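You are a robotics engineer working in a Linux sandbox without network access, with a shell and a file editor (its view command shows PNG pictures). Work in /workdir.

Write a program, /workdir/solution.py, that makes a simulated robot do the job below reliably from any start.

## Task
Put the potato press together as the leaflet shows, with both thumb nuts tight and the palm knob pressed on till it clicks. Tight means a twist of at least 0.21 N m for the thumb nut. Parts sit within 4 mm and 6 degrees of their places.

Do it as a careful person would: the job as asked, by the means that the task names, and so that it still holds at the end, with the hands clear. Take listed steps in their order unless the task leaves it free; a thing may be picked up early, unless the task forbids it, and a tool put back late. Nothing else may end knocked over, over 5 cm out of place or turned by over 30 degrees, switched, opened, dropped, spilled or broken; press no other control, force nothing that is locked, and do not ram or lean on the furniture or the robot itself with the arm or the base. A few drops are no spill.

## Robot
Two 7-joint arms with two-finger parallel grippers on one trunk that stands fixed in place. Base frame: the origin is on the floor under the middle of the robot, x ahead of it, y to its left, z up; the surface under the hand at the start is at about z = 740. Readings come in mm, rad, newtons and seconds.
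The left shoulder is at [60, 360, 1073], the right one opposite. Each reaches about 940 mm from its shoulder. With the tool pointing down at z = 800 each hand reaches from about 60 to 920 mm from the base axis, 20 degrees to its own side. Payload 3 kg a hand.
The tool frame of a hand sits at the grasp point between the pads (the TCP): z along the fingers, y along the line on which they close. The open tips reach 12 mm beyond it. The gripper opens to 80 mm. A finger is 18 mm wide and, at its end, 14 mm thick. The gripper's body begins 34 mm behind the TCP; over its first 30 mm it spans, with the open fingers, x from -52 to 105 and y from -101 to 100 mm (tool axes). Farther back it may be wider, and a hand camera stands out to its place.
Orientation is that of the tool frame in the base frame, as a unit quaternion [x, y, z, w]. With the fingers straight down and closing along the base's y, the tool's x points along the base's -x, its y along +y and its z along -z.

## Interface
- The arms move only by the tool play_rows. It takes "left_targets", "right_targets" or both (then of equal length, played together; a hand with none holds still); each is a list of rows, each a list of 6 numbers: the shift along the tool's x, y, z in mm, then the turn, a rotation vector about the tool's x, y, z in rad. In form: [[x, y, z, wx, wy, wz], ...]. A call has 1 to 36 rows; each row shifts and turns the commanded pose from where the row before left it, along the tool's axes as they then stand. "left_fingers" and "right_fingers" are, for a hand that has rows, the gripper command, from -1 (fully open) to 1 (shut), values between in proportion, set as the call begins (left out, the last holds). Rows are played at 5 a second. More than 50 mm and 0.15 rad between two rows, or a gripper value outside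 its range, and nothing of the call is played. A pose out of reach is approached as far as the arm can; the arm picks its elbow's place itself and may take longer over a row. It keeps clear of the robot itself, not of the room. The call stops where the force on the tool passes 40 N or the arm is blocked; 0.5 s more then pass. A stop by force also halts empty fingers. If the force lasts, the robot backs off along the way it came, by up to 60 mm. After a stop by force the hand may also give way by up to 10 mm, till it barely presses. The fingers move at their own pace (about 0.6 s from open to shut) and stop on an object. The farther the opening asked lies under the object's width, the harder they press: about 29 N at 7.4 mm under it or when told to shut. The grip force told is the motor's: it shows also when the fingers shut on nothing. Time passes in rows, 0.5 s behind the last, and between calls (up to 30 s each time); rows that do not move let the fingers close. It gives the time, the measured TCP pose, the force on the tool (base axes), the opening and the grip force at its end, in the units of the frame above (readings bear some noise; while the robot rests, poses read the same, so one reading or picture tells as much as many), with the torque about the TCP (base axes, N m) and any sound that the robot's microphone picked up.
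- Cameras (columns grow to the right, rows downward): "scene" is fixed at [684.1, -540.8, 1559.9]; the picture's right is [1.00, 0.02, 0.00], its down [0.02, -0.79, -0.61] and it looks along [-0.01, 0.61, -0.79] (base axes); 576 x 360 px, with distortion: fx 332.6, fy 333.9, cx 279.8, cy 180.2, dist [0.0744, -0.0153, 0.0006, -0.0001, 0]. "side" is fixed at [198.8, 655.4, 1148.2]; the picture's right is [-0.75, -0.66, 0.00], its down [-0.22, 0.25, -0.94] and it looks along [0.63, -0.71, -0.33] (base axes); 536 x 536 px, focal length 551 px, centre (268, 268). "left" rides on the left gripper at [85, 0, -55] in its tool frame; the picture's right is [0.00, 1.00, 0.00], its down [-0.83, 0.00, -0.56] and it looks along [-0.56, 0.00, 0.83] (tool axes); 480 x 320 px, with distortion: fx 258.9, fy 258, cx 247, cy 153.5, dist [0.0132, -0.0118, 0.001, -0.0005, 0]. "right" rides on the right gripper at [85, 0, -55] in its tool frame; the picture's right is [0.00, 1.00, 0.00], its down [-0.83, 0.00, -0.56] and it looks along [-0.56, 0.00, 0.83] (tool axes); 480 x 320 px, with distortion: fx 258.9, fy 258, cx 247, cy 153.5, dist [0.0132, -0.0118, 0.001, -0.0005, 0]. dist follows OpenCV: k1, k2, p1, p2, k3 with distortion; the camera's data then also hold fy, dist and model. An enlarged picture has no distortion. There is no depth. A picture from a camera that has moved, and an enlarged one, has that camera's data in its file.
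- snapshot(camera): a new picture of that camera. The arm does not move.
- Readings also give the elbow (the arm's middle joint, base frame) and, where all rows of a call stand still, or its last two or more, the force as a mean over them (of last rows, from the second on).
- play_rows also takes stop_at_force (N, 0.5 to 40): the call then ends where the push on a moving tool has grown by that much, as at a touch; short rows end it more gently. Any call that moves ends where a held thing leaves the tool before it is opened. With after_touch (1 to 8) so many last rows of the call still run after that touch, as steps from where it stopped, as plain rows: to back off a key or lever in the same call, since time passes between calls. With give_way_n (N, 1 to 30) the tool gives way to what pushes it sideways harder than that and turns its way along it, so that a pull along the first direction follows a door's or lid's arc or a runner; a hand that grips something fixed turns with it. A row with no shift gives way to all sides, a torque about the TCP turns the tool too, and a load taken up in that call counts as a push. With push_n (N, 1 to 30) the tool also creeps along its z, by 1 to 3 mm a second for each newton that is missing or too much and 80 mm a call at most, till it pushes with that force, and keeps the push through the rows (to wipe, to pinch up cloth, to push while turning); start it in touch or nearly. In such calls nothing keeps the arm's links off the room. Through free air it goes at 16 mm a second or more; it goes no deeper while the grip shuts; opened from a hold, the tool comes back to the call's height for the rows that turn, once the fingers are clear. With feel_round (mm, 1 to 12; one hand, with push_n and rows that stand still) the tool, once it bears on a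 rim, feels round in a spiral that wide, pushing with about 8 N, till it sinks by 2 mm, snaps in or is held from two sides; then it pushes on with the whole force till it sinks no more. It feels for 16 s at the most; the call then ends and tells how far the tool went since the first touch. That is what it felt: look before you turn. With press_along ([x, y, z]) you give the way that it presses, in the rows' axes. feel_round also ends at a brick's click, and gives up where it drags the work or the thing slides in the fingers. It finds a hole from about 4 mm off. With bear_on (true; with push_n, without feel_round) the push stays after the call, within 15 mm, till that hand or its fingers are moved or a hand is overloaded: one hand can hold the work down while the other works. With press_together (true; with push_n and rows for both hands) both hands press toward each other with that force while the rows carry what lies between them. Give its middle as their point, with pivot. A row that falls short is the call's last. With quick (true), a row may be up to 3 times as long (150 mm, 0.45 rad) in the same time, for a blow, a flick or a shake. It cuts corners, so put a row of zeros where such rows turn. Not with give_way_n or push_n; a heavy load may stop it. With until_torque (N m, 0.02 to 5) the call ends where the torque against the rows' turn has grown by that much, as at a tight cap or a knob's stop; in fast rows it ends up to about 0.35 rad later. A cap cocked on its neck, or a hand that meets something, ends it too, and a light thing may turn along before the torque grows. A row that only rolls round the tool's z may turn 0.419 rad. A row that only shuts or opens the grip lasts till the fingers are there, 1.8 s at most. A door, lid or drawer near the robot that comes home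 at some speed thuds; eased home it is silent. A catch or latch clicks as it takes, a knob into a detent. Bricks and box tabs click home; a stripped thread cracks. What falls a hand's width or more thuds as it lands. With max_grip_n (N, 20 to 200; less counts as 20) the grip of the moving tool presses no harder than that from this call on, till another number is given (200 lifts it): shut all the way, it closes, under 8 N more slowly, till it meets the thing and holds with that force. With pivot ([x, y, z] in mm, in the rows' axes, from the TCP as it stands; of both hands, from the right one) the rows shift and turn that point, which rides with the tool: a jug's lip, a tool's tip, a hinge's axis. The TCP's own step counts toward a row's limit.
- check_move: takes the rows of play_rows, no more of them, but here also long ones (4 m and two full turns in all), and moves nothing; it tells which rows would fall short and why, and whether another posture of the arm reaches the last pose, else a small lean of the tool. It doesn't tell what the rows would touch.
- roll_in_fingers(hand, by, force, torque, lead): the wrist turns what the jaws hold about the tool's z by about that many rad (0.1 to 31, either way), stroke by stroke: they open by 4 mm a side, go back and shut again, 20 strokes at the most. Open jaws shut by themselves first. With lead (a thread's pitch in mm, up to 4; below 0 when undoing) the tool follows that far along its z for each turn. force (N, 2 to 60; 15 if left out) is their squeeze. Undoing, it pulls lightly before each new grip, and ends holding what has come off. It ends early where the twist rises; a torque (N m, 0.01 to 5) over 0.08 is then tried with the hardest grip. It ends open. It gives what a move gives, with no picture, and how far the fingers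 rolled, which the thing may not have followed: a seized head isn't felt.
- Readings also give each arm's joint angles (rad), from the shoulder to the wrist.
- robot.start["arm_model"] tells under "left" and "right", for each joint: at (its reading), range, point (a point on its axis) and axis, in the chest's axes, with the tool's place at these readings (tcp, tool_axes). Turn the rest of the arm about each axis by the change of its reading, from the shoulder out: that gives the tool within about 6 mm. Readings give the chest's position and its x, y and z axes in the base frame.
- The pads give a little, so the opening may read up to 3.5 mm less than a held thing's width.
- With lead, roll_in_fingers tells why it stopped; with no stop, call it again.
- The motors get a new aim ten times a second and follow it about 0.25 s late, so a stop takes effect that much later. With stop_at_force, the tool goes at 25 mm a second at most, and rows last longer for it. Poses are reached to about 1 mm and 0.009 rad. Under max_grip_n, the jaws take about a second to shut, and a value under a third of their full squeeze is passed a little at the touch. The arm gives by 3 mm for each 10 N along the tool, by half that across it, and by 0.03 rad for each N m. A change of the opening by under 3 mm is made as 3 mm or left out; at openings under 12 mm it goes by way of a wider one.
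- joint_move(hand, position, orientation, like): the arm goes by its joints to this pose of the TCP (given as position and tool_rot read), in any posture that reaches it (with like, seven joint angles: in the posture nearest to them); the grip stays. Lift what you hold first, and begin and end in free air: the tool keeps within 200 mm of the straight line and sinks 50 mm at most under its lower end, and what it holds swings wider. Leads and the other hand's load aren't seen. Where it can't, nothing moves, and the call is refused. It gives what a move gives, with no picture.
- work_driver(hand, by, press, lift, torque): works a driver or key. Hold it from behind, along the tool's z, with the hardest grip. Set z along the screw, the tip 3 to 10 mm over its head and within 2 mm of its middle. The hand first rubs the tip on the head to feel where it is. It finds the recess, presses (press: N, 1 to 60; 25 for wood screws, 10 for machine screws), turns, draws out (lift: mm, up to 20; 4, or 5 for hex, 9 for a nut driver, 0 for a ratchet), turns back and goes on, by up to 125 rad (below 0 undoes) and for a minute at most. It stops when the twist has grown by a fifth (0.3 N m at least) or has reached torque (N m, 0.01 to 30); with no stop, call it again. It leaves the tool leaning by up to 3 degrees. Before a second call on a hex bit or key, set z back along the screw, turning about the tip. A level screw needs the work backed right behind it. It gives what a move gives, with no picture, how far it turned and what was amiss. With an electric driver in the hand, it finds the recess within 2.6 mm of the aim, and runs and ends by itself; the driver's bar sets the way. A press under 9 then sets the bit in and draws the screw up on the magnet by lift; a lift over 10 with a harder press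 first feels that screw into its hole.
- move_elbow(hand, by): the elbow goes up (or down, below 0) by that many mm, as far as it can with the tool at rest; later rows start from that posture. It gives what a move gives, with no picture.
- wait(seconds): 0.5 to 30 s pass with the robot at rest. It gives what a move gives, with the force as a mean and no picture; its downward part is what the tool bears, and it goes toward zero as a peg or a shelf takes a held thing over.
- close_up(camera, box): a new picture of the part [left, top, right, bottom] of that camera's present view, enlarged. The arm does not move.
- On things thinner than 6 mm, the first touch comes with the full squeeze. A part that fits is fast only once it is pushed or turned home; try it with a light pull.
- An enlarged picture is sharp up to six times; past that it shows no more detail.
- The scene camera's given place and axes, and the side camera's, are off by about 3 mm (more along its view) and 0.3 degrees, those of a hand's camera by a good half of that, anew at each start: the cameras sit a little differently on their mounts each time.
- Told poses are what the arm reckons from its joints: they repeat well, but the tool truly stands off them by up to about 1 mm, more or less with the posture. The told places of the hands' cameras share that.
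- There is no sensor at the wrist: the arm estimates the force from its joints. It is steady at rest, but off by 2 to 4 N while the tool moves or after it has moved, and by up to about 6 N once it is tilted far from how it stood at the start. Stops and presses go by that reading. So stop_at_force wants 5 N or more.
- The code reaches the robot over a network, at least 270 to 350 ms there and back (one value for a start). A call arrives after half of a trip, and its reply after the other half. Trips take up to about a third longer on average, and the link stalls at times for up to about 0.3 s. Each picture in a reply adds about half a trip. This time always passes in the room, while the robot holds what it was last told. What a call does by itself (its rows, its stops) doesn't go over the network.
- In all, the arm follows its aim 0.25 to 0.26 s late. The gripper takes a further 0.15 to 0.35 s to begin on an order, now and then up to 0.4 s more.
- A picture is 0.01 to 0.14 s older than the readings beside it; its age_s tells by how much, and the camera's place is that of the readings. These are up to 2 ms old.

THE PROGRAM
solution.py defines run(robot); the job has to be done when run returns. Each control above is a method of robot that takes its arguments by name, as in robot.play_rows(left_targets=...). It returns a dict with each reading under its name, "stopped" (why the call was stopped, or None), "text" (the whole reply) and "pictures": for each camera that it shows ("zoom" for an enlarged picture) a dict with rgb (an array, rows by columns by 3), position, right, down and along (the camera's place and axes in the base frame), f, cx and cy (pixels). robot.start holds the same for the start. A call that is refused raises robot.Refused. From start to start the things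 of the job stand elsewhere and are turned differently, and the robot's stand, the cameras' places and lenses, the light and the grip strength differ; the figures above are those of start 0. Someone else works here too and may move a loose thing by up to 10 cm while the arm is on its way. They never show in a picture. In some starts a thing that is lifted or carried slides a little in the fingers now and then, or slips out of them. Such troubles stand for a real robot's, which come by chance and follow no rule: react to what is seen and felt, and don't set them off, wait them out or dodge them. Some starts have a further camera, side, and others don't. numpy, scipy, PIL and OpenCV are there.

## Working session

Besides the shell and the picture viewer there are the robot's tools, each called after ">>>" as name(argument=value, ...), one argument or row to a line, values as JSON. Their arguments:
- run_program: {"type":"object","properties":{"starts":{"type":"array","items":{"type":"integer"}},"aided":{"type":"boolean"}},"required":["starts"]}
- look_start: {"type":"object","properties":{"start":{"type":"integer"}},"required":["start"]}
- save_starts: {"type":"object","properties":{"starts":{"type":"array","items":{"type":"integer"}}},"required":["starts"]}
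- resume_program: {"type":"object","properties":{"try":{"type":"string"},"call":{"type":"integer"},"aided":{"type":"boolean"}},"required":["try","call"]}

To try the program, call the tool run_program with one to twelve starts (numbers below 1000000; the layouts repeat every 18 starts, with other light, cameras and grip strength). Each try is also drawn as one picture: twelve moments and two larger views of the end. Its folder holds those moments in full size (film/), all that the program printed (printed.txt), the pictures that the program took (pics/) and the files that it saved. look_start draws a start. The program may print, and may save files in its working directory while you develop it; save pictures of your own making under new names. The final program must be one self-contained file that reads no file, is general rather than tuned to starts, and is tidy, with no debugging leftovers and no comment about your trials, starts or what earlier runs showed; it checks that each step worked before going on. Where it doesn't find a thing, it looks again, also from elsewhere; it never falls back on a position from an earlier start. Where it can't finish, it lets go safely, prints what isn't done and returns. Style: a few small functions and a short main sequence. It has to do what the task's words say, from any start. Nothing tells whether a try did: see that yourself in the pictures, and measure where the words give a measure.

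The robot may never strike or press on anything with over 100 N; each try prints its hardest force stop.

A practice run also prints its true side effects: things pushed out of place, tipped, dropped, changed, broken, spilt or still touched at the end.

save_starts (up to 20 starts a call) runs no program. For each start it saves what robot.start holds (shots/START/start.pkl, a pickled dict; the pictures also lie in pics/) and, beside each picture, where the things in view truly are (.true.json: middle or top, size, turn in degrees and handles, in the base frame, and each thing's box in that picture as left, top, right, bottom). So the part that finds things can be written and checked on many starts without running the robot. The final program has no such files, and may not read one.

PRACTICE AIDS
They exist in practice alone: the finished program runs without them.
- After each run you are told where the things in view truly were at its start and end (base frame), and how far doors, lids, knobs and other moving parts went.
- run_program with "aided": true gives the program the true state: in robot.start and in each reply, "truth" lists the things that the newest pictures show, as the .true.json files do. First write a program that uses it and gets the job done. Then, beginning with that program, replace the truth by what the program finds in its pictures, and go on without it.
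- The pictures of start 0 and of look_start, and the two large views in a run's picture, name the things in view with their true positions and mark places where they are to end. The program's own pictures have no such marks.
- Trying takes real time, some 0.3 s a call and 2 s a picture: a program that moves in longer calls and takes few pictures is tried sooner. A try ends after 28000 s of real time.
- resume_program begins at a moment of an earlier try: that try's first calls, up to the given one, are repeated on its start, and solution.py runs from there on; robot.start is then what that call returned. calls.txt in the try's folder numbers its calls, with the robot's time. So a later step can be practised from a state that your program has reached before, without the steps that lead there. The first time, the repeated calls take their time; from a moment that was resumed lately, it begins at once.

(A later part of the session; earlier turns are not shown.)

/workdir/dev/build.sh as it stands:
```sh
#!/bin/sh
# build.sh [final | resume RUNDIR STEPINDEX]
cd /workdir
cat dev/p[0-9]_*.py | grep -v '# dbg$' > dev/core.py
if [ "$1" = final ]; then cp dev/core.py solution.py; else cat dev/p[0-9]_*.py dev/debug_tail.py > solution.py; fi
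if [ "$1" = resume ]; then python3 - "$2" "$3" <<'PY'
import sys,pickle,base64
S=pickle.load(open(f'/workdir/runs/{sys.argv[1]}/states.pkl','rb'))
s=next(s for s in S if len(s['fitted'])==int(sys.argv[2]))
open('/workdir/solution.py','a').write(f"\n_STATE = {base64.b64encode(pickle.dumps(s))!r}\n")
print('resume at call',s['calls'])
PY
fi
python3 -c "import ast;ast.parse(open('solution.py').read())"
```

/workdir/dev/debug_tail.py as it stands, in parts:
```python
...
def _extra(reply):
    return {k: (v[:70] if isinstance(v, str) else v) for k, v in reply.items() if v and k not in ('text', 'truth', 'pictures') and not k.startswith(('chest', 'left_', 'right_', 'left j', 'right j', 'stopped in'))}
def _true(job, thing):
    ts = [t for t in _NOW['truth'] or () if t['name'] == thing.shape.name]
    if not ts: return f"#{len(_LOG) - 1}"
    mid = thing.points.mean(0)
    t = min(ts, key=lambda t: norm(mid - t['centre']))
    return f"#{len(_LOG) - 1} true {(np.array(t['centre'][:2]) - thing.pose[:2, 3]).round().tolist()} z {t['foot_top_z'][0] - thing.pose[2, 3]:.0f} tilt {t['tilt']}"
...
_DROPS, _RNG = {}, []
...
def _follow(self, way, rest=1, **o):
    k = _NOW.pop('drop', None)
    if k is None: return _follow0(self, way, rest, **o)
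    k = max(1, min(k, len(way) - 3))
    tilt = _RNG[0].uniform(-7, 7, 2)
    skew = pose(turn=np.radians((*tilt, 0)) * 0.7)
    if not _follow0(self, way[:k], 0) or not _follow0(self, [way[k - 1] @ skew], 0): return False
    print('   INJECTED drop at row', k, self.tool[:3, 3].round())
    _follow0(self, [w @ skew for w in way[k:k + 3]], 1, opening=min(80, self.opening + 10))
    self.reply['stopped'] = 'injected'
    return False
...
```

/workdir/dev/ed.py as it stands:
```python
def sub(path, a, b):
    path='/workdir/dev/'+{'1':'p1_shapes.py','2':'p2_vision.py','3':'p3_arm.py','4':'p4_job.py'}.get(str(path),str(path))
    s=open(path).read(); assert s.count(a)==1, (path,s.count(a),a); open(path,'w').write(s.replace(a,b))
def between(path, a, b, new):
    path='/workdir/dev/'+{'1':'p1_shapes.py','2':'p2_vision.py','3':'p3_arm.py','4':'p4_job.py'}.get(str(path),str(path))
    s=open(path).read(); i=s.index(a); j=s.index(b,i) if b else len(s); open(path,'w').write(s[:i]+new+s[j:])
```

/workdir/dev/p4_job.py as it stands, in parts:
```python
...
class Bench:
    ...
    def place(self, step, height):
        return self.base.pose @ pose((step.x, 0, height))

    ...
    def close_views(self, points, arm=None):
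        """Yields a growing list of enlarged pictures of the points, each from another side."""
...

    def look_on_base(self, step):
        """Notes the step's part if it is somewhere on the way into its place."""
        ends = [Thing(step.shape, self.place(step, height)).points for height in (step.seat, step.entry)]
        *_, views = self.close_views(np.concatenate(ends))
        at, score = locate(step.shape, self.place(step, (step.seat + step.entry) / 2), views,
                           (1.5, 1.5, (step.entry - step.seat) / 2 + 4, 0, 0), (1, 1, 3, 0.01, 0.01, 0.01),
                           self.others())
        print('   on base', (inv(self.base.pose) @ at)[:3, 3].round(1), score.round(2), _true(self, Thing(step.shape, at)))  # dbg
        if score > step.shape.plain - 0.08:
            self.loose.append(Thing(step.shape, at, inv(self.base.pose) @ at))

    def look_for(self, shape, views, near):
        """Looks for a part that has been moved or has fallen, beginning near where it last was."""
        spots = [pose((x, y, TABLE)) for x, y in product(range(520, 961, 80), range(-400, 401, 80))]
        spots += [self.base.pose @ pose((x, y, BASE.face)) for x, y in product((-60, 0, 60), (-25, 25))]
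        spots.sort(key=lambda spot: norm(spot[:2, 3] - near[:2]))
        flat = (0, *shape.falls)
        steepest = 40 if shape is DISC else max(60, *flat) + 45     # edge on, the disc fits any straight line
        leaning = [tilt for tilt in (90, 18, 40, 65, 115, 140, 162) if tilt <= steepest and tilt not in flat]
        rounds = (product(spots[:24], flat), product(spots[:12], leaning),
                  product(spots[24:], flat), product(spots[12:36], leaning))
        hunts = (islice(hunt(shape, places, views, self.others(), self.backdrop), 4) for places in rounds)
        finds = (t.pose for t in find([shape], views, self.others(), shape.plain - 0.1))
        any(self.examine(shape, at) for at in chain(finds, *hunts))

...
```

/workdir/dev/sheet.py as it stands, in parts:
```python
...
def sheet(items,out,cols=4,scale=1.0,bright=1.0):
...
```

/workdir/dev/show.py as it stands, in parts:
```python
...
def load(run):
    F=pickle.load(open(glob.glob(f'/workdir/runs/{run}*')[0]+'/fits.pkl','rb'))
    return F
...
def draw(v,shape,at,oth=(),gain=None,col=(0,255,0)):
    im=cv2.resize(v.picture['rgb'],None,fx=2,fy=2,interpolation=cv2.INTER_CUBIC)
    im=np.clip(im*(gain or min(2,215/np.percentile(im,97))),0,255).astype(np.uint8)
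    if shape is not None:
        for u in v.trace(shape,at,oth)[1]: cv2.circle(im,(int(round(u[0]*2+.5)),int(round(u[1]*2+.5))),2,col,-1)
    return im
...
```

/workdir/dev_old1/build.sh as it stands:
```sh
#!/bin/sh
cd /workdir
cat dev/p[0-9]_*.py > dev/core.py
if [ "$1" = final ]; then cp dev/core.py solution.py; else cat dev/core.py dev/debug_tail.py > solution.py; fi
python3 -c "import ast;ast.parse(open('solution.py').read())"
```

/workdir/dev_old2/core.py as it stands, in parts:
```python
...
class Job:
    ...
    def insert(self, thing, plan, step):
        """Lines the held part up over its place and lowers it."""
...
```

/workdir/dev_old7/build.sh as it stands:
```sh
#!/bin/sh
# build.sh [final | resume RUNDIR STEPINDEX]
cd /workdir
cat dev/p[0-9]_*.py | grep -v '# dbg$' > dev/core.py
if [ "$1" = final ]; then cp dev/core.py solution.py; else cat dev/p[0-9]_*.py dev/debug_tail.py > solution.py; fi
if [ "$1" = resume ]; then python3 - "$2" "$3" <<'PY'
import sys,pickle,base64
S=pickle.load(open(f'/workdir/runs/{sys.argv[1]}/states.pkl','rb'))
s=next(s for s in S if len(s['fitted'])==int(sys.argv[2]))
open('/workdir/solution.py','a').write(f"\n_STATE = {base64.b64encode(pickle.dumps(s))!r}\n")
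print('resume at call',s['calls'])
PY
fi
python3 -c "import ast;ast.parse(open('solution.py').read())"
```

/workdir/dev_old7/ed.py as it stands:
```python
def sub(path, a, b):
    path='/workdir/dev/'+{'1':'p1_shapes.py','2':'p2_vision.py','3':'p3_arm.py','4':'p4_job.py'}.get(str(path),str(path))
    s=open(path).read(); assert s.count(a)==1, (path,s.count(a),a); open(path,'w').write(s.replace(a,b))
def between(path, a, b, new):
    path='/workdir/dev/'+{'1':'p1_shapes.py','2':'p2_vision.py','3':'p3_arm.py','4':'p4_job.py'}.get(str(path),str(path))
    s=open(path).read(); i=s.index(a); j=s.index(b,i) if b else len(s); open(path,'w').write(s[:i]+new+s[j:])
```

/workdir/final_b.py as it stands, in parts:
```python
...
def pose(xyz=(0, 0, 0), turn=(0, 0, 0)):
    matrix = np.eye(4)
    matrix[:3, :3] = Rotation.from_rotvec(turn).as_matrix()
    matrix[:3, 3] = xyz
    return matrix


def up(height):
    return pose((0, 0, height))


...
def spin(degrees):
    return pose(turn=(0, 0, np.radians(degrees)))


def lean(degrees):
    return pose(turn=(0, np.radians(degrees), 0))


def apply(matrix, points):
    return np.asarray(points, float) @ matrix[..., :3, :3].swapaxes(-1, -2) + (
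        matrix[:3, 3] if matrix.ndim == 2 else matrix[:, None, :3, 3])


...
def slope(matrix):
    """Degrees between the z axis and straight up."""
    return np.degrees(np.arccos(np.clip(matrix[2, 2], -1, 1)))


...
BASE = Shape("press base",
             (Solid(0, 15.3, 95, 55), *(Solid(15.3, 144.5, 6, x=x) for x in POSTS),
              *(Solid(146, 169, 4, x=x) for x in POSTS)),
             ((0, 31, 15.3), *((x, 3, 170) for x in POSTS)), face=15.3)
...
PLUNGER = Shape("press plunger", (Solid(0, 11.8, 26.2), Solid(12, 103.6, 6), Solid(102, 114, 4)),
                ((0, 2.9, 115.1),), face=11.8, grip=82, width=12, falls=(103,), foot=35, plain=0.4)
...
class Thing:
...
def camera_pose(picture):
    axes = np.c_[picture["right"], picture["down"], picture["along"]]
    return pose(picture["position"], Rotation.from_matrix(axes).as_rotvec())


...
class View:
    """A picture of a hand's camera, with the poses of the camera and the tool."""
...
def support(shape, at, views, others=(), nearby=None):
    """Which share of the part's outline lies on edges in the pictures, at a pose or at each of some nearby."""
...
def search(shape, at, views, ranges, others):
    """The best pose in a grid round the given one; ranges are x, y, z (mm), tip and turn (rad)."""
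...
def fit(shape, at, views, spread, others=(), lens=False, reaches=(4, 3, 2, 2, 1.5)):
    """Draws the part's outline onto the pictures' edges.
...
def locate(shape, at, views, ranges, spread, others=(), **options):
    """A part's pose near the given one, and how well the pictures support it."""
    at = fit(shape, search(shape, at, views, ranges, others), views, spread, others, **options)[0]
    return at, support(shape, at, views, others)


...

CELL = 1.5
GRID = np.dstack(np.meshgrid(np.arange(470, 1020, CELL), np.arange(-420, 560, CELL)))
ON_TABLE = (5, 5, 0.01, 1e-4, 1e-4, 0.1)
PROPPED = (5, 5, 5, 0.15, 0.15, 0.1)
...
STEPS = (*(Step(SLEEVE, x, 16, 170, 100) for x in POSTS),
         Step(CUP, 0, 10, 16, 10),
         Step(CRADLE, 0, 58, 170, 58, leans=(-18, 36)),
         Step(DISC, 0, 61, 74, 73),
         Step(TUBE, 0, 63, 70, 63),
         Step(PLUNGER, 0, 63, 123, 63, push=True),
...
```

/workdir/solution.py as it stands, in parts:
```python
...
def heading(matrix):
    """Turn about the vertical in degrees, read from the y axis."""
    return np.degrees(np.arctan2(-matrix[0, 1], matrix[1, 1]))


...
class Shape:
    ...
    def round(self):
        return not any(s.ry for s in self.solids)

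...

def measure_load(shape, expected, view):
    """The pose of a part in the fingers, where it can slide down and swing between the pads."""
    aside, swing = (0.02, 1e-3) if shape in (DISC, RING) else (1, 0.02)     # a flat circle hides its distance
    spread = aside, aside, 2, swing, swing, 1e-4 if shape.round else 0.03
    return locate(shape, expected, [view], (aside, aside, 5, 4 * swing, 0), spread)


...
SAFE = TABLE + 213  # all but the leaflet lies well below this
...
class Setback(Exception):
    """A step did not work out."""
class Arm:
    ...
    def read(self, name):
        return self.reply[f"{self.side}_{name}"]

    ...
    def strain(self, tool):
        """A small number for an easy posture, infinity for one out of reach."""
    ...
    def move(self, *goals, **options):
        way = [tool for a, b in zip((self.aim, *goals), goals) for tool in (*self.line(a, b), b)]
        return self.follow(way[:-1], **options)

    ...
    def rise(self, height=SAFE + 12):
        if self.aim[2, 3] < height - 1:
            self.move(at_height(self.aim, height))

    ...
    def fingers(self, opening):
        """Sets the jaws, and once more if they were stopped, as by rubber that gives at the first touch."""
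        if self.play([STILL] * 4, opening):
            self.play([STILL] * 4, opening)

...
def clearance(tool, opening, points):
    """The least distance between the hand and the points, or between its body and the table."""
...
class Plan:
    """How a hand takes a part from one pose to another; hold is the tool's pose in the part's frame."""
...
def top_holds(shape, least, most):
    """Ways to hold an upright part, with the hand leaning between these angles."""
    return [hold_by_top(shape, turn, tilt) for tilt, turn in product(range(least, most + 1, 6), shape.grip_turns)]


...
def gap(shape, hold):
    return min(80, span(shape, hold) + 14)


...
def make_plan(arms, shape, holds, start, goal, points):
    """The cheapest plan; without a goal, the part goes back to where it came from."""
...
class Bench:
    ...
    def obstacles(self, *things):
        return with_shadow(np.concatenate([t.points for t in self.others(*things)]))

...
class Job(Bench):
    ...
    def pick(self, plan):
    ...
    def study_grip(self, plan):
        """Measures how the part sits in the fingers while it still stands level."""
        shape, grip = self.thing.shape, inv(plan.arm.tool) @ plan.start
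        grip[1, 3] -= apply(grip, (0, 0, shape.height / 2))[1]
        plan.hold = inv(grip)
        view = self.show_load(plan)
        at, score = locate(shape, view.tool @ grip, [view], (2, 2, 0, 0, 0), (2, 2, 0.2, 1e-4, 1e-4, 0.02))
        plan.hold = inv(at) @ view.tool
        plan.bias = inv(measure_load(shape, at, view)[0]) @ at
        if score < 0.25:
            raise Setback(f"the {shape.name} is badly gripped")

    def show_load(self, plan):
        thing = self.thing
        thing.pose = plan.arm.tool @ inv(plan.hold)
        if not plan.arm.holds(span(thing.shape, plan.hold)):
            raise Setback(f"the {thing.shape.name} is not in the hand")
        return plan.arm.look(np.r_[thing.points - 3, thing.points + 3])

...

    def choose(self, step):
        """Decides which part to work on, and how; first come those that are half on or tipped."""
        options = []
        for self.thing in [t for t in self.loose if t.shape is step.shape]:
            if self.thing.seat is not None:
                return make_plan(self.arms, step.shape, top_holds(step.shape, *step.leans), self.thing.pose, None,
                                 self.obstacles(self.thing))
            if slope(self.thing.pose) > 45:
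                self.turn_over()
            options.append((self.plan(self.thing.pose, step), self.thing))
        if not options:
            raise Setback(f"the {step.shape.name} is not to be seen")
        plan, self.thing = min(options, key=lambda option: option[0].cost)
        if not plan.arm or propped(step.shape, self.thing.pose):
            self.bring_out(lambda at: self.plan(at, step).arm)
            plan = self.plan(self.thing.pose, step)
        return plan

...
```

View /workdir/pics/a.png

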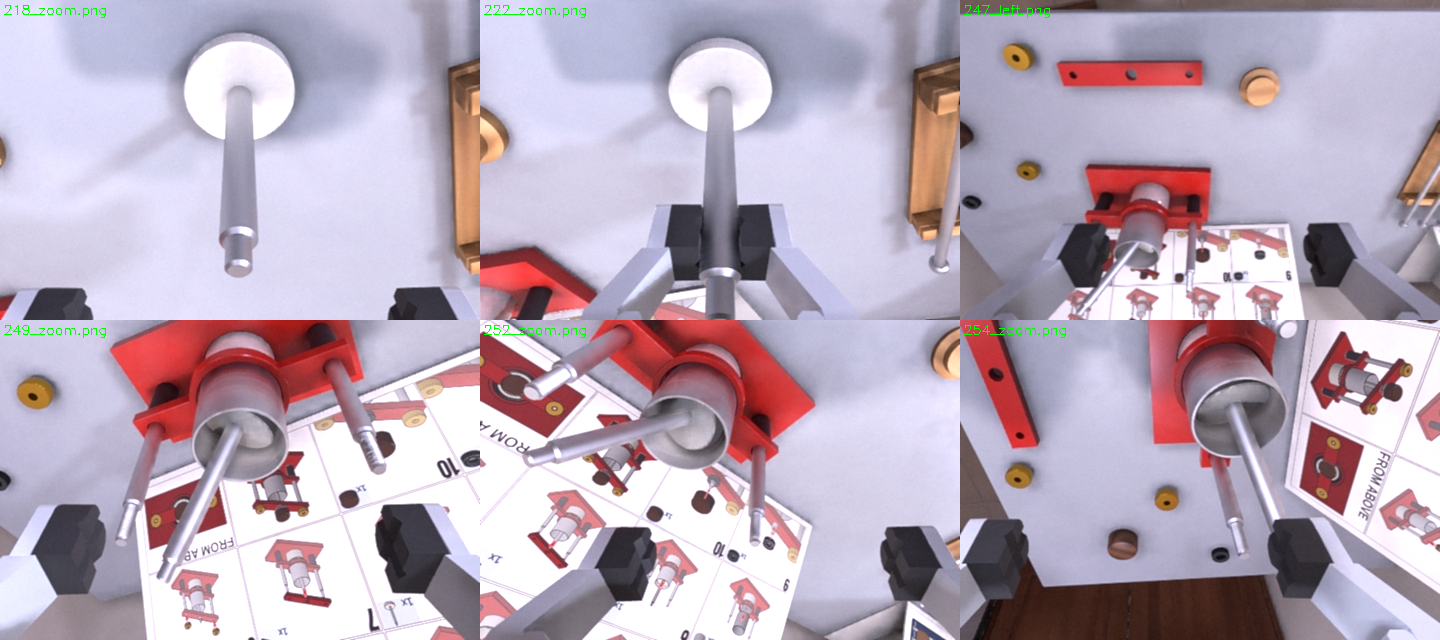

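```bash
cd /workdir && for d in runs/0{2[0-9],3[0-9]}_*; do if ! grep -q INJECTED $d/printed.txt 2>/dev/null; then awk -v d=$(basename $d) '/^[a-z]+ [a-z]+ -?[0-9]+ time/ {step=$2} /left the tool|not in the hand|shifted in the hand/ && !/!!/ {s=$0; sub(/the (left|right) arm was stopped: /,"",s); print d, step, substr(s,1,45)}' $d/printed.txt; fi; done; echo; for d in runs/031_*; do echo $d $(ls $d | tr '\n' ' '); done | cut -c1-140
```

```text
027_start71 nut stopped in row 19 (right hand): the held thin
027_start72 ring the buffer ring has shifted in the hand
027_start76 sleeve stopped in row 12 (left hand): the held thing
027_start76 nut stopped in row 12 (right hand): the held thin
027_start76 ring stopped in row 6 (right hand): the held thing
027_start77 nut stopped in row 11 (right hand): the held thin
031_start81 cup stopped in row 4 (left hand): the held thing 
031_start82 disc stopped in row 5 (left hand): the held thing 
031_start82 disc stopped in row 8 (left hand): the held thing 
031_start82 nut stopped in row 12 (right hand): the held thin
031_start82 nut stopped in row 5 (right hand): the held thing
031_start82 ring the buffer ring is not in the hand
031_start82 knob stopped in row 8 (right hand): the held thing
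031_start83 disc stopped in row 7 (left hand): the held thing 
031_start83 disc the ricing disc is not in the hand
031_start83 nut stopped in row 9 (right hand): the held thing
031_start83 nut stopped in row 8 (right hand): the held thing
031_start85 knob stopped in row 12 (right hand): the held thin
031_start86 sleeve stopped in row 4 (right hand): the held thing
031_start86 nut stopped in row 4 (left hand): the held thing 
031_start87 sleeve stopped in row 15 (right hand): the held thin
031_start87 bar stopped in row 4 (right hand): the held thing
032_start112  stopped in row 12 (left hand): the held thing
032_start112  the press plunger is not in the hand
032_start112  the press plunger is not in the hand
032_start112  the press plunger is not in the hand
032_start112  the press plunger is not in the hand
032_start112  the press plunger is not in the hand
032_start112  the press plunger is not in the hand
032_start112  the press plunger is not in the hand
032_start88  stopped in row 9 (left hand): the held thing 
032_start91  stopped in row 6 (right hand): the held thing
032_start91  stopped in row 14 (right hand): the held thin
032_start93  stopped in row 9 (left hand): the held thing 
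032_start93  stopped in row 10 (left hand): the held thing
032_start97  the buffer ring has shifted in the hand
036_start101  the press plunger is not in the hand
036_start102  stopped in row 11 (left hand): the held thing
036_start103  stopped in row 5 (left hand): the held thing 
036_start103  stopped in row 8 (left hand): the held thing 

runs/031_start79 calls.txt film.png fits.pkl kept.pkl printed.txt q.pkl solution.py states.pkl
runs/031_start80 calls.txt film.png fits.pkl kept.pkl printed.txt q.pkl solution.py states.pkl
runs/031_start81 calls.txt film.png fits.pkl kept.pkl printed.txt q.pkl solution.py states.pkl
runs/031_start82 calls.txt film.png kept.pkl printed.txt q.pkl solution.py states.pkl
runs/031_start83 calls.txt film.png kept.pkl printed.txt q.pkl solution.py states.pkl
runs/031_start84 calls.txt film.png fits.pkl kept.pkl printed.txt q.pkl solution.py states.pkl
runs/031_start85 calls.txt film.png kept.pkl printed.txt q.pkl solution.py states.pkl
runs/031_start86 calls.txt film.png kept.pkl printed.txt q.pkl solution.py states.pkl
runs/031_start87 calls.txt film.png kept.pkl printed.txt q.pkl solution.py states.pkl
runs/031_start94 calls.txt film.png fits.pkl kept.pkl printed.txt q.pkl solution.py states.pkl
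```

```bash
cd /workdir && cat runs/036_start101/pics/249_zoom.json; echo; ls runs/036_start101/pics | head -12; cd dev && python3 - <<'E'
from ed import *
sub(2,'''CELL = 1.5
''','''def locate_leaning(shape, upright, reach, views, others):
    """The pose of a part that leans in its place, its foot within reach over or under that of the upright pose."""
    poses = (search(shape, upright @ spin(turn) @ lean(tilt) @ up(-shape.face / 2), views, (0, 0, reach, 0, 0), others)
             for turn, tilt in product(range(0, 360, 4), range(9, 46, 3)))
    at = max(poses, key=lambda at: support(shape, at, views, others))
    return locate(shape, at, views, (3, 3, 3, 0, 0), PROPPED, others)


CELL = 1.5
''')
E
cd .. && dev/build.sh && cat > /tmp/t.py <<'E'
import sys,json,time; sys.path.insert(0,'/workdir/dev')
from show import *
def V(n):
    p=json.load(open(f'/workdir/runs/036_start101/pics/{n}.json')); p['rgb']=cv2.imread(f'/workdir/runs/036_start101/pics/{n}.png')[...,::-1].copy()
    for k in ('position','right','down','along'): p[k]=np.array(p[k])
    cam=camera_pose(p); return View(p,cam,cam@inv(mount),80)
mount=pose((85,0,-55)); mount[:3,:3]=Rotation.from_matrix(np.c_[[0,1,0],[-.83,0,-.56],[-.56,0,.83]]).as_matrix()
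vs=[V(n) for n in ('249_zoom','252_zoom','254_zoom')]
base=pose((751,30,740))@spin(-93)
fitted=[Thing(s.shape,base@pose((s.x,0,s.seat))) for s in STEPS[:6]]
base,_=fit(BASE,base,vs,(.3,.3,.01,1e-4,1e-4,.005),fitted,lens=True,reaches=(8,6,4,3,2,2,1.5))
oth=[Thing(BASE,base)]+fitted
t=time.time(); at,s=locate_leaning(PLUNGER,base@up(93),34,vs,oth); print(time.time()-t,apply(at,(0,0,57.5)),slope(at),s)
sheet([('',draw(v,PLUNGER,at,oth)) for v in vs],'/workdir/pics/a.png',3,1)
E
python3 /tmp/t.py
```

```text
{"position": [619.7, 92.6, 1028.8], "right": [0.4303, 0.9028, -0.0009], "down": [0.7447, -0.3543, 0.5655], "along": [0.5102, -0.244, -0.8247], "f": 363.2, "cx": 240.4, "cy": 86.5, "age_s": 0.048}
000_left.json
000_left.png
000_right.json
000_right.png
000_scene.json
000_scene.png
000_side.json
000_side.png
003_right.json
003_right.png
006_right.json
006_right.png
30.175475597381592 [760.1599164    3.17090995 876.37631434] 32.14798816946291 0.5473299953060534
```

View /workdir/pics/a.png

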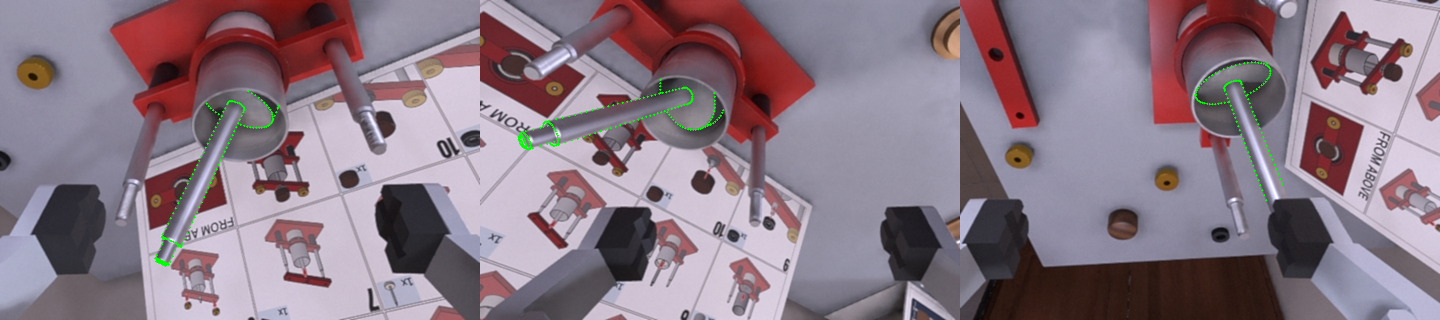

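```bash
cd /workdir/dev && python3 - <<'E'
from ed import *
between(4,'''    def look_on_base(self, step):''','''    def look_for(self''','''    def look_on_base(self, step):
        """Notes the step's part if it is somewhere on the way into its place, upright or leaning."""
        shape, others, reach = step.shape, self.others(), (step.entry - step.seat) / 2 + 4
        ends = [Thing(shape, self.place(step, height)).points for height in (step.seat, step.entry)]
        *_, views = self.close_views(np.concatenate(ends))
        middle = self.place(step, (step.seat + step.entry) / 2)
        at, score = locate(shape, middle, views, (1.5, 1.5, reach, 0, 0), (1, 1, 3, 0.01, 0.01, 0.01), others)
        print('   on base', (inv(self.base.pose) @ at)[:3, 3].round(1), score.round(2), _true(self, Thing(step.shape, at)))  # dbg
        if score > shape.plain - 0.08:
            return self.loose.append(Thing(shape, at, inv(self.base.pose) @ at))
        at, score = locate_leaning(shape, middle, reach, views, others)
        print('   leaning', (inv(self.base.pose) @ at)[:3, 3].round(1), slope(at).round(), score.round(2), _true(self, Thing(step.shape, at)))  # dbg
        if score > shape.plain + 0.03:
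            self.loose.append(Thing(shape, at))

''')
s=open('debug_tail.py').read()
s=s.replace("    k = max(1, min(k, len(way) - 3))","    k = max(1, min(k if k > 0 else len(way) + k, len(way) - 3))")
open('debug_tail.py','w').write(s)
E
cat ed.py; sed -n '/def look_on_base/,/def look_for/p' p4_job.py; cd ..; dev/build.sh resume 031_start83 6; cat >> solution.py <<'E'
_DROPS.update(plunger=1, rows=(-4,-2))
_UNTIL = 7
E
```

```text
def sub(path, a, b):
    path='/workdir/dev/'+{'1':'p1_shapes.py','2':'p2_vision.py','3':'p3_arm.py','4':'p4_job.py'}.get(str(path),str(path))
    s=open(path).read(); assert s.count(a)==1, (path,s.count(a),a); open(path,'w').write(s.replace(a,b))
def between(path, a, b, new):
    path='/workdir/dev/'+{'1':'p1_shapes.py','2':'p2_vision.py','3':'p3_arm.py','4':'p4_job.py'}.get(str(path),str(path))
    s=open(path).read(); i=s.index(a); j=s.index(b,i) if b else len(s); open(path,'w').write(s[:i]+new+s[j:])
    def look_on_base(self, step):
        """Notes the step's part if it is somewhere on the way into its place, upright or leaning."""
        shape, others, reach = step.shape, self.others(), (step.entry - step.seat) / 2 + 4
        ends = [Thing(shape, self.place(step, height)).points for height in (step.seat, step.entry)]
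        *_, views = self.close_views(np.concatenate(ends))
        middle = self.place(step, (step.seat + step.entry) / 2)
        at, score = locate(shape, middle, views, (1.5, 1.5, reach, 0, 0), (1, 1, 3, 0.01, 0.01, 0.01), others)
        print('   on base', (inv(self.base.pose) @ at)[:3, 3].round(1), score.round(2), _true(self, Thing(step.shape, at)))  # dbg
        if score > shape.plain - 0.08:
            return self.loose.append(Thing(shape, at, inv(self.base.pose) @ at))
        at, score = locate_leaning(shape, middle, reach, views, others)
        print('   leaning', (inv(self.base.pose) @ at)[:3, 3].round(1), slope(at).round(), score.round(2), _true(self, Thing(step.shape, at)))  # dbg
        if score > shape.plain + 0.03:
            self.loose.append(Thing(shape, at))

    def look_for(self, shape, views, near):
resume at call 652
```

```bash
cd /workdir && dev/build.sh && python3 - <<'E'
import sys,json,pickle,base64; sys.path.insert(0,'/workdir/dev')
from core import *
arms=[]
for side,xyz in (('right',None),('left',None)):
    p=json.load(open(f'runs/036_start101/pics/000_{side}.json'))
    for k in ('position','right','down','along'): p[k]=list(p[k])
    cam=camera_pose(p)
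    tool=pose(turn=(0,np.pi,0)); tool[:3,3]=cam[:3,3]-tool[:3,:3]@(85,0,-55)
    print(side,tool[:3,3],list(p))
    arms.append((np.eye(4),None,inv(tool)@cam,{**p,'rgb':(320,480,3)}))
base=pose((751,30,740))@spin(-93)
S=dict(calls=193,base=base,fitted=[(s.shape.name,base@pose((s.x,0,s.seat)),pose((s.x,0,s.seat))) for s in STEPS[:6]],loose=[],arms=arms)
open('dev/t_101.py','w').write(f'''
_STATE = {base64.b64encode(pickle.dumps(S))!r}
_resume0 = _resume
def _resume(job):
    _resume0(job)
    job.backdrop = []
    for a in job.arms: a.calibrated, a.aim = False, a.tool
    job.thing = Thing(PLUNGER, job.place(STEPS[6], 148))
_UNTIL = 8
''')
E
cat dev/t_101.py >> solution.py
```

```text
right [ 461.8 -246.3 1037.3] ['position', 'right', 'down', 'along', 'f', 'cx', 'cy', 'fy', 'dist', 'model', 'age_s']
left [ 501.   161.1 1043.4] ['position', 'right', 'down', 'along', 'f', 'cx', 'cy', 'fy', 'dist', 'model', 'age_s']
```

>>> resume_program(
  try="036_start101",
  call=193,
  aided=true,
)

```text
start 101: the program ran to its end; ended at 4140 s after 948 calls; force stops 0; side effects: none; picture: runs/037_start101/film.png
truly, at the start (base frame, mm): press base middle [751.0, 30.0, 825.0], turned -93.0 degrees; mash cup middle [693.0, 206.0, 759.0], turned 57.0 degrees; spacer sleeve middle [568.0, 260.0, 761.0], turned -127.0 degrees; spacer sleeve middle [605.0, 119.0, 761.0], turned 171.0 degrees; hopper cradle middle [629.0, -14.0, 746.0], turned 92.0 degrees; ricing disc middle [571.0, 189.0, 761.0], turned -77.0 degrees; hopper tube middle [765.0, 320.0, 770.0], turned 5.0 degrees; press plunger middle [593.0, 348.0, 797.0], turned 156.0 degrees; bridge bar middle [551.0, 30.0, 746.0], turned -90.0 degrees; buffer ring middle [769.0, -279.0,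 744.0], turned 22.0 degrees; thumb nut middle [699.0, -153.0, 747.0], turned 163.0 degrees; thumb nut middle [530.0, -98.0, 747.0], turned -157.0 degrees; palm knob middle [633.0, -233.0, 752.0], turned -26.0 degrees; disc rest middle [571.0, 189.0, 750.0], turned -77.0 degrees
truly, at the end (base frame, mm): press base middle [751.0, 30.0, 825.0], turned -93.0 degrees; mash cup middle [752.0, 29.0, 769.0], turned 65.0 degrees; spacer sleeve middle [754.0, 99.0, 777.0], turned -163.0 degrees; spacer sleeve middle [747.0, -41.0, 777.0], turned 148.0 degrees; hopper cradle middle [751.0, 29.0, 804.0], turned 87.0 degrees; ricing disc middle [751.0, 30.0, 802.0], turned -86.0 degrees; hopper tube middle [626.0, 176.0, 770.0], turned 14.0 degrees; press plunger middle [627.0, 177.0, 798.0], turned -150.0 degrees; bridge bar middle [551.0, 30.0, 746.0], turned -90.0 degrees; buffer ring middle [769.0, -279.0, 744.0], turned 22.0 degrees; thumb nut middle [699.0, -153.0, 747.0], turned 163.0 degrees; thumb nut middle [530.0, -98.0, 747.0], turned -157.0 degrees; palm knob middle [633.0, -233.0, 752.0], turned -26.0 degrees; rack rod middle [695.0, 463.0, 762.0], turned 0.0 degrees; rack rod middle [695.0, 496.0, 762.0], turned 0.0 degrees; disc rest middle [571.0, 189.0, 750.0], turned -77.0 degrees
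```

```bash
cd /workdir && grep -v '^ *$' runs/037_start101/printed.txt | cut -c1-230 | head -60
```

```text
press plunger 0 time 0 call 193
the press plunger is not to be seen
   !! at 0 call 193 [('right', [430.0, -420.0, 1060.0], 79.9, {'time': 470.6, 'arm_model': {'left': {'at': [0.32114, -0.15935, 0.10001, 2.32356, 0.0192, 0.97704, 0.40911], 'range': [[-2.86234, 2.86234], [-1.72788, 1.72788], [-2.86
   !! truth [('plunger', [760.0, 4.0, 875.0], 33), ('bar', [551.0, 30.0, 746.0], 0), ('ring', [769.0, -279.0, 744.0], 0), ('nut', [699.0, -153.0, 747.0], 0), ('nut', [530.0, -98.0, 747.0], 0), ('knob', [633.0, -233.0, 752.0], 0), 
lens right [-0.99  0.02  1.1 ] [-3.2  2.3  2.3] [751.82  30.06 740.  ] -92.77 0.55
lens left [ 0.11  1.04 -2.67] [-0.5 -1.   4.3] [750.82  29.4  740.  ] -92.8 0.55
survey leaflet [836.  61.] 0.94 bar [551.  30.] 0.93 knob [ 634. -233.] 0.90 nut [531. -98.] 0.88 nut [ 699. -153.] 0.86 ring [ 770. -279.] 0.74
   on base [ -0.7  -0.9 115.1] 0.28 #2 true [10.0, -26.0] z -47 tilt 33
   leaning [-2.6 -0.7 87.9] 32.0 0.56 #3 true [10.0, -28.0] z -20 tilt 33
   pick right [766.  -16.9 908.6] 90.0 tilt -41.0 cost 12.9
   seen [ 0.86  1.37 -0.  ] 0.33 [ 0.2  0.9  0.1  1.1  0.7  1.2 -1.5]
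   grip 11.8 38.2 [ 0.01 -0.37  0.15] 0.18 bias [ 2.6 -0.2  0.7] [-0.2 -2.4  0.6]
the press plunger is badly gripped
   !! at 644.4 call 243 [('right', [767.0, -16.0, 909.0], 11.8, {'time': 644.4}), ('left', [430.0, 421.0, 1061.0], 79.9, {'time': 630.1})]
   !! truth [('plunger', [760.0, 4.0, 875.0], 33), ('rest', [571.0, 189.0, 750.0], 0)]
survey leaflet [836.  61.] 0.94 bar [551.  30.] 0.93 knob [ 634. -233.] 0.90 nut [531. -98.] 0.88 nut [ 699. -153.] 0.86 ring [ 770. -279.] 0.74
   on base [-3.000e-01 -1.000e-01  1.149e+02] 0.28 #7 true [9.0, -26.0] z -47 tilt 33
   leaning [-2.6 -0.5 88.1] 32.0 0.55 #8 true [10.0, -28.0] z -20 tilt 33
   pick left [766.4 -14.5 910.4] -77.0 tilt -16.0 cost 16.2
   seen [-0.05  0.65 -0.  ] 0.58 [ 0.2  1.   0.5  1.  -0.2  1.1 -0.8]
   grip 11.3 37.8 [0.17 0.12 0.17] 0.61 bias [-2.   0.   0.8] [-0.   1.6  0.1]
   SHORT [617.7 181.9 855.4] [-3.4 -0.2 -2.2] [ 0.002 -0.018  0.003]
   SHORT [617.7 181.9 832.4] [-4.9  0.7 -5.3] [ 0.003  0.02  -0.003]
   pick left [619.7 180.2 834.8] -35.0 tilt -6.0 cost 4.2
   seen [ 7.86 -3.36  0.  ] 0.33 [ 0.2  0.4  0.1  2.2 -0.   0.5 -0.3]
   grip 12.0 37.6 [ 1.41 -0.09  0.02] 0.2 bias [-5.3  2.2 -1.7] [ 1.3  4.5 -0.1]
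the press plunger is badly gripped
   !! at 787.8 call 291 [('right', [430.0, -420.0, 1060.0], 79.7, {'time': 673.5}), ('left', [628.0, 177.0, 834.0], 12.0, {'time': 787.8})]
   !! truth [('tube', [626.0, 176.0, 770.0], 0), ('plunger', [627.0, 177.0, 798.0], 1), ('rest', [571.0, 189.0, 750.0], 0)]
survey leaflet [836.  61.] 0.94 bar [551.  30.] 0.93 knob [ 634. -233.] 0.90 nut [531. -98.] 0.88 nut [ 699. -153.] 0.86 ring [ 770. -279.] 0.74
   examine [([573.0, 188.0, 738.0], 0, 0.25, -336)] #15 true [55.0, -13.0] z 0 tilt 1
   backdrop 0.36 False
   examine [([798.0, 124.0, 778.0], 109, 0.18, -464), ([693.0, 119.0, 738.0], 70, 0.21, -329)] #18 true [-167.0, 46.0] z -36 tilt 1
   backdrop 0.18 False
   examine [([810.0, 123.0, 789.0], 107, 0.24, -325), ([695.0, 133.0, 759.0], 77, 0.15, -574)] #20 true [-183.0, 46.0] z -44 tilt 1
   backdrop 0.12 False
   examine [([572.0, 189.0, 739.0], 2, 0.28, -211)] #21 true [55.0, -21.0] z -3 tilt 1
   backdrop 0.35 False
   examine [([572.0, 188.0, 732.0], 4, 0.34, -45)] #23 true [55.0, -11.0] z 3 tilt 1
   backdrop 0.38 False
   examine [([802.0, 123.0, 807.0], 118, 0.29, -159), ([698.0, 120.0, 756.0], 68, 0.2, -436)] #25 true [-169.0, 41.0] z -66 tilt 1
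   backdrop 0.12 False
   examine [([569.0, 185.0, 743.0], 18, 0.2, -522)] #26 true [59.0, -12.0] z -8 tilt 1
   backdrop 0.29 False
   examine [([572.0, 187.0, 749.0], 19, 0.22, -449)] #27 true [57.0, -12.0] z -10 tilt 1
   backdrop 0.21 False
   examine [([575.0, 190.0, 742.0], 18, 0.27, -272)] #28 true [64.0, -17.0] z -7 tilt 1
   backdrop 0.33 False
   examine [([1007.0, 293.0, 772.0], 110, 0.19, -323), ([895.0, 276.0, 734.0], 74, 0.1, -464)] #30 true [-375.0, -118.0] z -29 tilt 1
   backdrop 0.06 False
   examine [([983.0, 288.0, 761.0], 104, 0.15, -394), ([871.0, 277.0, 735.0], 81, 0.12, -436)] #32 true [-350.0, -115.0] z -22 tilt 1
   backdrop 0.06 False
   examine [([802.0, -73.0, 788.0], 106, 0.23, -347), ([692.0, -58.0, 759.0], 69, 0.14, -641)] #34 true [-173.0, 240.0] z -51 tilt 1
   backdrop 0.14 False
   examine [([460.0, -341.0, 765.0], 102, 0.11, -782), ([579.0, -352.0, 740.0], 77, 0.05, -1041)] #36 true [161.0, 505.0] z -27 tilt 1
   backdrop 0.15 False
   examine [([458.0, 359.0, 829.0], 140, -0.01, -1046)] #37 true [173.0, -173.0] z -89 tilt 1
   backdrop -0.01 False
   examine [([486.0, 409.0, 757.0], 87, 0.11, -727), ([470.0, 295.0, 767.0], 95, 0.06, -867)] #39 true [150.0, -229.0] z -19 tilt 1
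   backdrop -0.05 False
```

```bash
cd /workdir/dev && python3 - <<'E'
from ed import *
between(4,'''        if score > shape.plain - 0.08:
            return self.loose''','''    def look_for(self''','''        least = shape.plain - 0.08
        if score < least:
            (at, score), least = locate_leaning(shape, middle, reach, views, others), shape.plain + 0.03
            print('   leaning', (inv(self.base.pose) @ at)[:3, 3].round(1), slope(at).round(), score.round(2), _true(self, Thing(step.shape, at)))  # dbg
        if score > least:
            self.loose.append(Thing(shape, at, inv(self.base.pose) @ at if step.push or slope(at) < 5 else None))

''')
sub(4,'''    def choose(self, step):''','''    def straighten(self):
        """Swings a part that is wedged in its place upright about its foot; lifted, it would take the tube along."""
        thing, shape, points = self.thing, self.thing.shape, self.obstacles(self.thing)

        def upright(at):
            return pose(apply(at, (0, 0, shape.face / 2))) @ spin(heading(at)) @ up(-shape.face)

        def finishes(plan):
            tool = upright(plan.start) @ plan.hold
            return plan.arm.strain(tool) < np.inf and clearance(tool, gap(shape, plan.hold), points) > 2.5

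        plans = [make_plan([arm], shape, [hold], thing.pose, None, points)
                 for arm, hold in product(self.arms, top_holds(shape, -48, 48))]
        plan = min((plan for plan in plans if plan.arm and finishes(plan)), key=lambda p: p.cost, default=Plan(np.inf))
        self.pick(plan)
        plan.arm.move(upright(plan.start) @ plan.hold, stop_at_force=25)
        thing.pose = plan.arm.tool @ inv(plan.hold)
        print('   straightened', apply(inv(self.base.pose), thing.pose[:3, 3]).round(1), slope(thing.pose).round(1), plan.arm.read('wrist_force'), _extra(plan.arm.reply))  # dbg
        plan.arm.fingers(gap(shape, plan.hold))
        plan.arm.rise(SAFE + 30)

    def choose(self, step):''')
sub(4,'''            if self.thing.seat is not None:
                return make_plan''','''            if self.thing.seat is not None:
                if slope(self.thing.pose) > 5:
                    self.straighten()
                return make_plan''')
E
cd .. && dev/build.sh && cat dev/t_101.py >> solution.py && cat >> solution.py <<'E'
_t0, _nt = _trouble, []
def _trouble(job):
    _t0(job); _nt.append(1)
    if len(_nt) > 4: raise SystemError('enough')
E
```

```text
(no output)
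```

>>> resume_program(
  try="036_start101",
  call=193,
  aided=true,
)

```text
start 101: the program ran to its end; ended at 941 s after 179 calls; force stops 0; side effects: none; picture: runs/038_start101/film.png
truly, at the start (base frame, mm): press base middle [751.0, 30.0, 825.0], turned -93.0 degrees; mash cup middle [693.0, 206.0, 759.0], turned 57.0 degrees; spacer sleeve middle [568.0, 260.0, 761.0], turned -127.0 degrees; spacer sleeve middle [605.0, 119.0, 761.0], turned 171.0 degrees; hopper cradle middle [629.0, -14.0, 746.0], turned 92.0 degrees; ricing disc middle [571.0, 189.0, 761.0], turned -77.0 degrees; hopper tube middle [765.0, 320.0, 770.0], turned 5.0 degrees; press plunger middle [593.0, 348.0, 797.0], turned 156.0 degrees; bridge bar middle [551.0, 30.0, 746.0], turned -90.0 degrees; buffer ring middle [769.0, -279.0, 744.0], turned 22.0 degrees; thumb nut middle [699.0, -153.0, 747.0], turned 163.0 degrees; thumb nut middle [530.0, -98.0, 747.0], turned -157.0 degrees; palm knob middle [633.0, -233.0, 752.0], turned -26.0 degrees; disc rest middle [571.0, 189.0, 750.0], turned -77.0 degrees
truly, at the end (base frame, mm): press base middle [751.0, 30.0, 825.0], turned -93.0 degrees; mash cup middle [752.0, 29.0, 769.0], turned 65.0 degrees; spacer sleeve middle [754.0, 99.0, 777.0], turned -163.0 degrees; spacer sleeve middle [748.0, -41.0, 777.0], turned 148.0 degrees; hopper cradle middle [751.0, 30.0, 804.0], turned 87.0 degrees; ricing disc middle [751.0, 31.0, 802.0], turned -85.0 degrees; hopper tube middle [751.0, 30.0, 834.0], turned -34.0 degrees; press plunger middle [751.0, 30.0, 861.0], turned 169.0 degrees; bridge bar middle [751.0, 30.0, 892.0], turned -93.0 degrees; buffer ring middle [769.0, -279.0, 744.0],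 turned 22.0 degrees; thumb nut middle [699.0, -153.0, 747.0], turned 163.0 degrees; thumb nut middle [530.0, -98.0, 747.0], turned -157.0 degrees; palm knob middle [633.0, -233.0, 752.0], turned -26.0 degrees; press leaflet middle [932.0, 64.0, 873.0], turned -88.0 degrees; disc rest middle [571.0, 189.0, 750.0], turned -77.0 degrees
```

```bash
cd /workdir && grep -v '^ *$' runs/038_start101/printed.txt | cut -c1-200 | head -50
```

```text
press plunger 0 time 0 call 193
the press plunger is not to be seen
   !! at 0 call 193 [('right', [430.0, -420.0, 1060.0], 79.9, {'time': 470.6, 'arm_model': {'left': {'at': [0.32114, -0.15935, 0.10001, 2.32356, 0.0192, 0.97704, 0.40911], 'range': [[-2.86234, 2.86234
   !! truth [('plunger', [760.0, 4.0, 875.0], 33), ('bar', [551.0, 30.0, 746.0], 0), ('ring', [769.0, -279.0, 744.0], 0), ('nut', [699.0, -153.0, 747.0], 0), ('nut', [530.0, -98.0, 747.0], 0), ('knob'
lens right [-0.62  0.42  1.08] [-1.7  1.5  3. ] [751.7   30.19 740.  ] -92.8 0.56
lens left [-0.03  1.   -2.68] [-0.2 -0.9  4.2] [750.7   29.32 740.  ] -92.79 0.55
survey leaflet [836.  60.] 0.94 bar [551.  30.] 0.92 knob [ 634. -233.] 0.90 nut [530. -98.] 0.88 nut [ 699. -153.] 0.86 ring [ 770. -279.] 0.75
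   on base [ -0.   -0.5 115.3] 0.27 #2 true [10.0, -25.0] z -47 tilt 33
   leaning [-2.5 -0.5 87.6] 32.0 0.57 #3 true [10.0, -28.0] z -20 tilt 33
   pick right [765.9 -15.6 907.3] 90.0 tilt -30.0 cost 10.0
   seen [ 1.14  0.49 -0.  ] 0.35 [ 0.2  0.9  0.2  1.   0.4  1.2 -1.3]
   grip 12.0 38.1 [ 0.25  0.7  -0.21] 0.15 bias [ 9.7 -0.6  2.4] [-0.4 -5.1  1.3]
the press plunger is badly gripped
   !! at 638.4 call 243 [('right', [765.0, -15.0, 906.0], 12.0, {'time': 638.4}), ('left', [430.0, 420.0, 1060.0], 79.9, {'time': 624.8})]
   !! truth [('plunger', [759.0, 4.0, 875.0], 32), ('rest', [571.0, 189.0, 750.0], 0)]
survey leaflet [836.  60.] 0.94 bar [551.  30.] 0.92 knob [ 634. -233.] 0.90 nut [530. -98.] 0.88 nut [ 699. -153.] 0.86 ring [ 770. -279.] 0.75
   on base [ -0.8   1.5 114. ] 0.25 #7 true [7.0, -26.0] z -46 tilt 32
   leaning [-2.6 -0.2 86.8] 31.0 0.56 #8 true [8.0, -28.0] z -19 tilt 32
   pick left [764.6 -13.9 909.9] -81.0 tilt -17.0 cost 9.8
   seen [-0.75  0.23 -0.  ] 0.59 [ 0.1  1.   0.5  1.  -0.2  1.1 -0.9]
   grip 11.0 37.8 [ 1.15 -0.12  0.64] 0.58 bias [ 1.6  0.1 -0.4] [ 0.1 -0.1  0.1]
   straightened [-0.  -0.  80.5] 0.3 [-0.5, -0.7, 2.4] {'time': 747.1}
   pick left [749.9  29.4 916.1] -45.0 tilt -12.0 cost 2.1
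   seen [ 0.07 -2.37 -0.  ] 0.38 [ 0.3  0.7  0.2  1.4 -0.1  0.8 -0.3]
   grip 11.3 38.1 [-2.95  0.5   0.05] 0.33 bias [ 0.9 -1.5  0.1] [-1.4 -1.1  0. ]
   down [ 1.4  4.5 65.9] [-0.3, 0.2, 0.8] {'stopped': 'stopped in row 2 (left hand): the force on the tool changed by as much', 'time': 774.8}
   let go {'time': 776.7}
   check [-1.8 -1.1  5.6] 2.8 0.57 #15 true [2.0, -2.0] z 0 tilt 3
   check [ 1.2 -1.   7.2] 0.5 0.21 #16 true [2.0, -2.0] z 0 tilt 3
   check [0.6 1.7 4.9] 0.9 0.29 #17 true [2.0, -2.0] z 0 tilt 3
the press plunger is not in its place
   !! at 795.0 call 297 [('right', [430.0, -420.0, 1060.0], 79.9, {'time': 667.9}), ('left', [698.0, 55.0, 975.0], 79.9, {'time': 795.0})]
   !! truth [('plunger', [753.0, 27.0, 862.0], 3), ('rest', [571.0, 189.0, 750.0], 0)]
survey leaflet [836.  60.] 0.94 bar [551.  30.] 0.92 knob [ 634. -233.] 0.90 nut [530. -98.] 0.88 nut [ 699. -153.] 0.86 ring [ 770. -279.] 0.75
   on base [ 1.3  2.4 65.5] 0.48 #18 true [-0.0, -1.0] z -2 tilt 3
   pick left [752.7  25.5 901.1] -48.0 tilt -11.0 cost 2.3
   seen [-0.05  0.44  0.  ] 0.56 [ 0.4  0.7  0.1  1.4 -0.   0.9 -0.4]
   grip 12.0 37.5 [ 0.13 -0.36  0.13] 0.31 bias [ 3.8 -0.4 -1.7] [-0.3 -2.1  0. ]
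   down [ 0.8  3.8 65.3] [0.4, 1.8, 3.9] {'stopped': 'stopped in row 2 (left hand): the force on the tool changed by as much', 'time': 877.4}
   let go {'time': 879.4}
   check [-0.5  0.2  2.7] 1.3 0.61 #22 true [1.0, -1.0] z 0 tilt 2
bridge bar 0 time 884.7 call 337
   pick left [551.3  30.2 753.5] -90.0 tilt 0.0 cost 6.6
   seen [-0.52 -0.54  0.  ] 0.95 [ 0.4  0.6  0.2  2.  -0.2  0.5 -0.8]
   grip 27.8 38.1 [ 0.13 -0.35  0.26] 0.9 bias [ 0.6  0.  -0.8] [0.2 0.  0.1]
   held [-0.02 -0.02  0.06] [ 0.  -0.2 -0. ] 0.84 27.8 #26 true [0.0, 1.0] z 0 tilt 0
   base [750.51  29.66 740.42] -92.84 0.06 0.64
   down [  0.3   0.5 170. ] [0.7, 0.1, 0.4] {'stopped': 'stopped in row 2 (left hand): the force on the tool changed by as much', 'time': 912.7}
   down [  0.5   0.4 169.4] [1.5, -0.6, -2.4] {'stopped': 'stopped in row 1 (left hand): the force on the tool changed by as much', 'time': 914.3}
   held [ 0.12 -0.01 -1.33] [ 0.   0.  -0.1] 0.86 27.8 #28 true [-0.0, 0.0] z -1 tilt 1
```

```bash
cd /workdir/dev && python3 - <<'E'
from ed import *
sub(4,'''        view = self.show_load(plan)
        at, score = locate(shape, view.tool @ grip, [view], (2, 2, 0, 0, 0), (2, 2, 0.2, 1e-4, 1e-4, 0.02))
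        plan.hold = inv(at) @ view.tool
        plan.bias = inv(measure_load(shape, at, view)[0]) @ at
''','''        view, others = self.show_load(plan), self.others(self.thing)
        at, score = locate(shape, view.tool @ grip, [view], (2, 2, 0, 0, 0), (2, 2, 0.2, 1e-4, 1e-4, 0.02), others)
        plan.hold = inv(at) @ view.tool
        plan.bias = inv(measure_load(shape, at, view, others)[0]) @ at
''')
sub(2,'def measure_load(shape, expected, view):','def measure_load(shape, expected, view, others=()):')
sub(2,'(aside, aside, 5, 4 * swing, 0), spread)','(aside, aside, 5, 4 * swing, 0), spread, others)')
between(4,'''        thing.pose = plan.arm.tool @ inv(plan.hold)
        print('   straightened\'''','''    def choose(self, step):''','''        thing.pose = plan.arm.tool @ inv(plan.hold)
        print('   straightened', apply(inv(self.base.pose), thing.pose[:3, 3]).round(1), slope(thing.pose).round(1), plan.arm.read('wrist_force'), _extra(plan.arm.reply))  # dbg

''')
sub(4,'''                    self.straighten()
''','''                    self.straighten()
                    raise Setback(f"the {step.shape.name} stood askew")
''')
E
cd .. && dev/build.sh && cat >> solution.py <<'E'
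_DROPS.update(all=0.25, plunger=0.8, rows=(-6,-2))
_t0, _nt = _trouble, {}
def _trouble(job):
    _t0(job); k = len(job.fitted); _nt[k] = _nt.get(k, 0) + 1
    if _nt[k] > 4: raise SystemError('enough')
E
df -h /workdir | tail -1
```

```text
/dev/vda        252G  4.8G   77G   6% /
```

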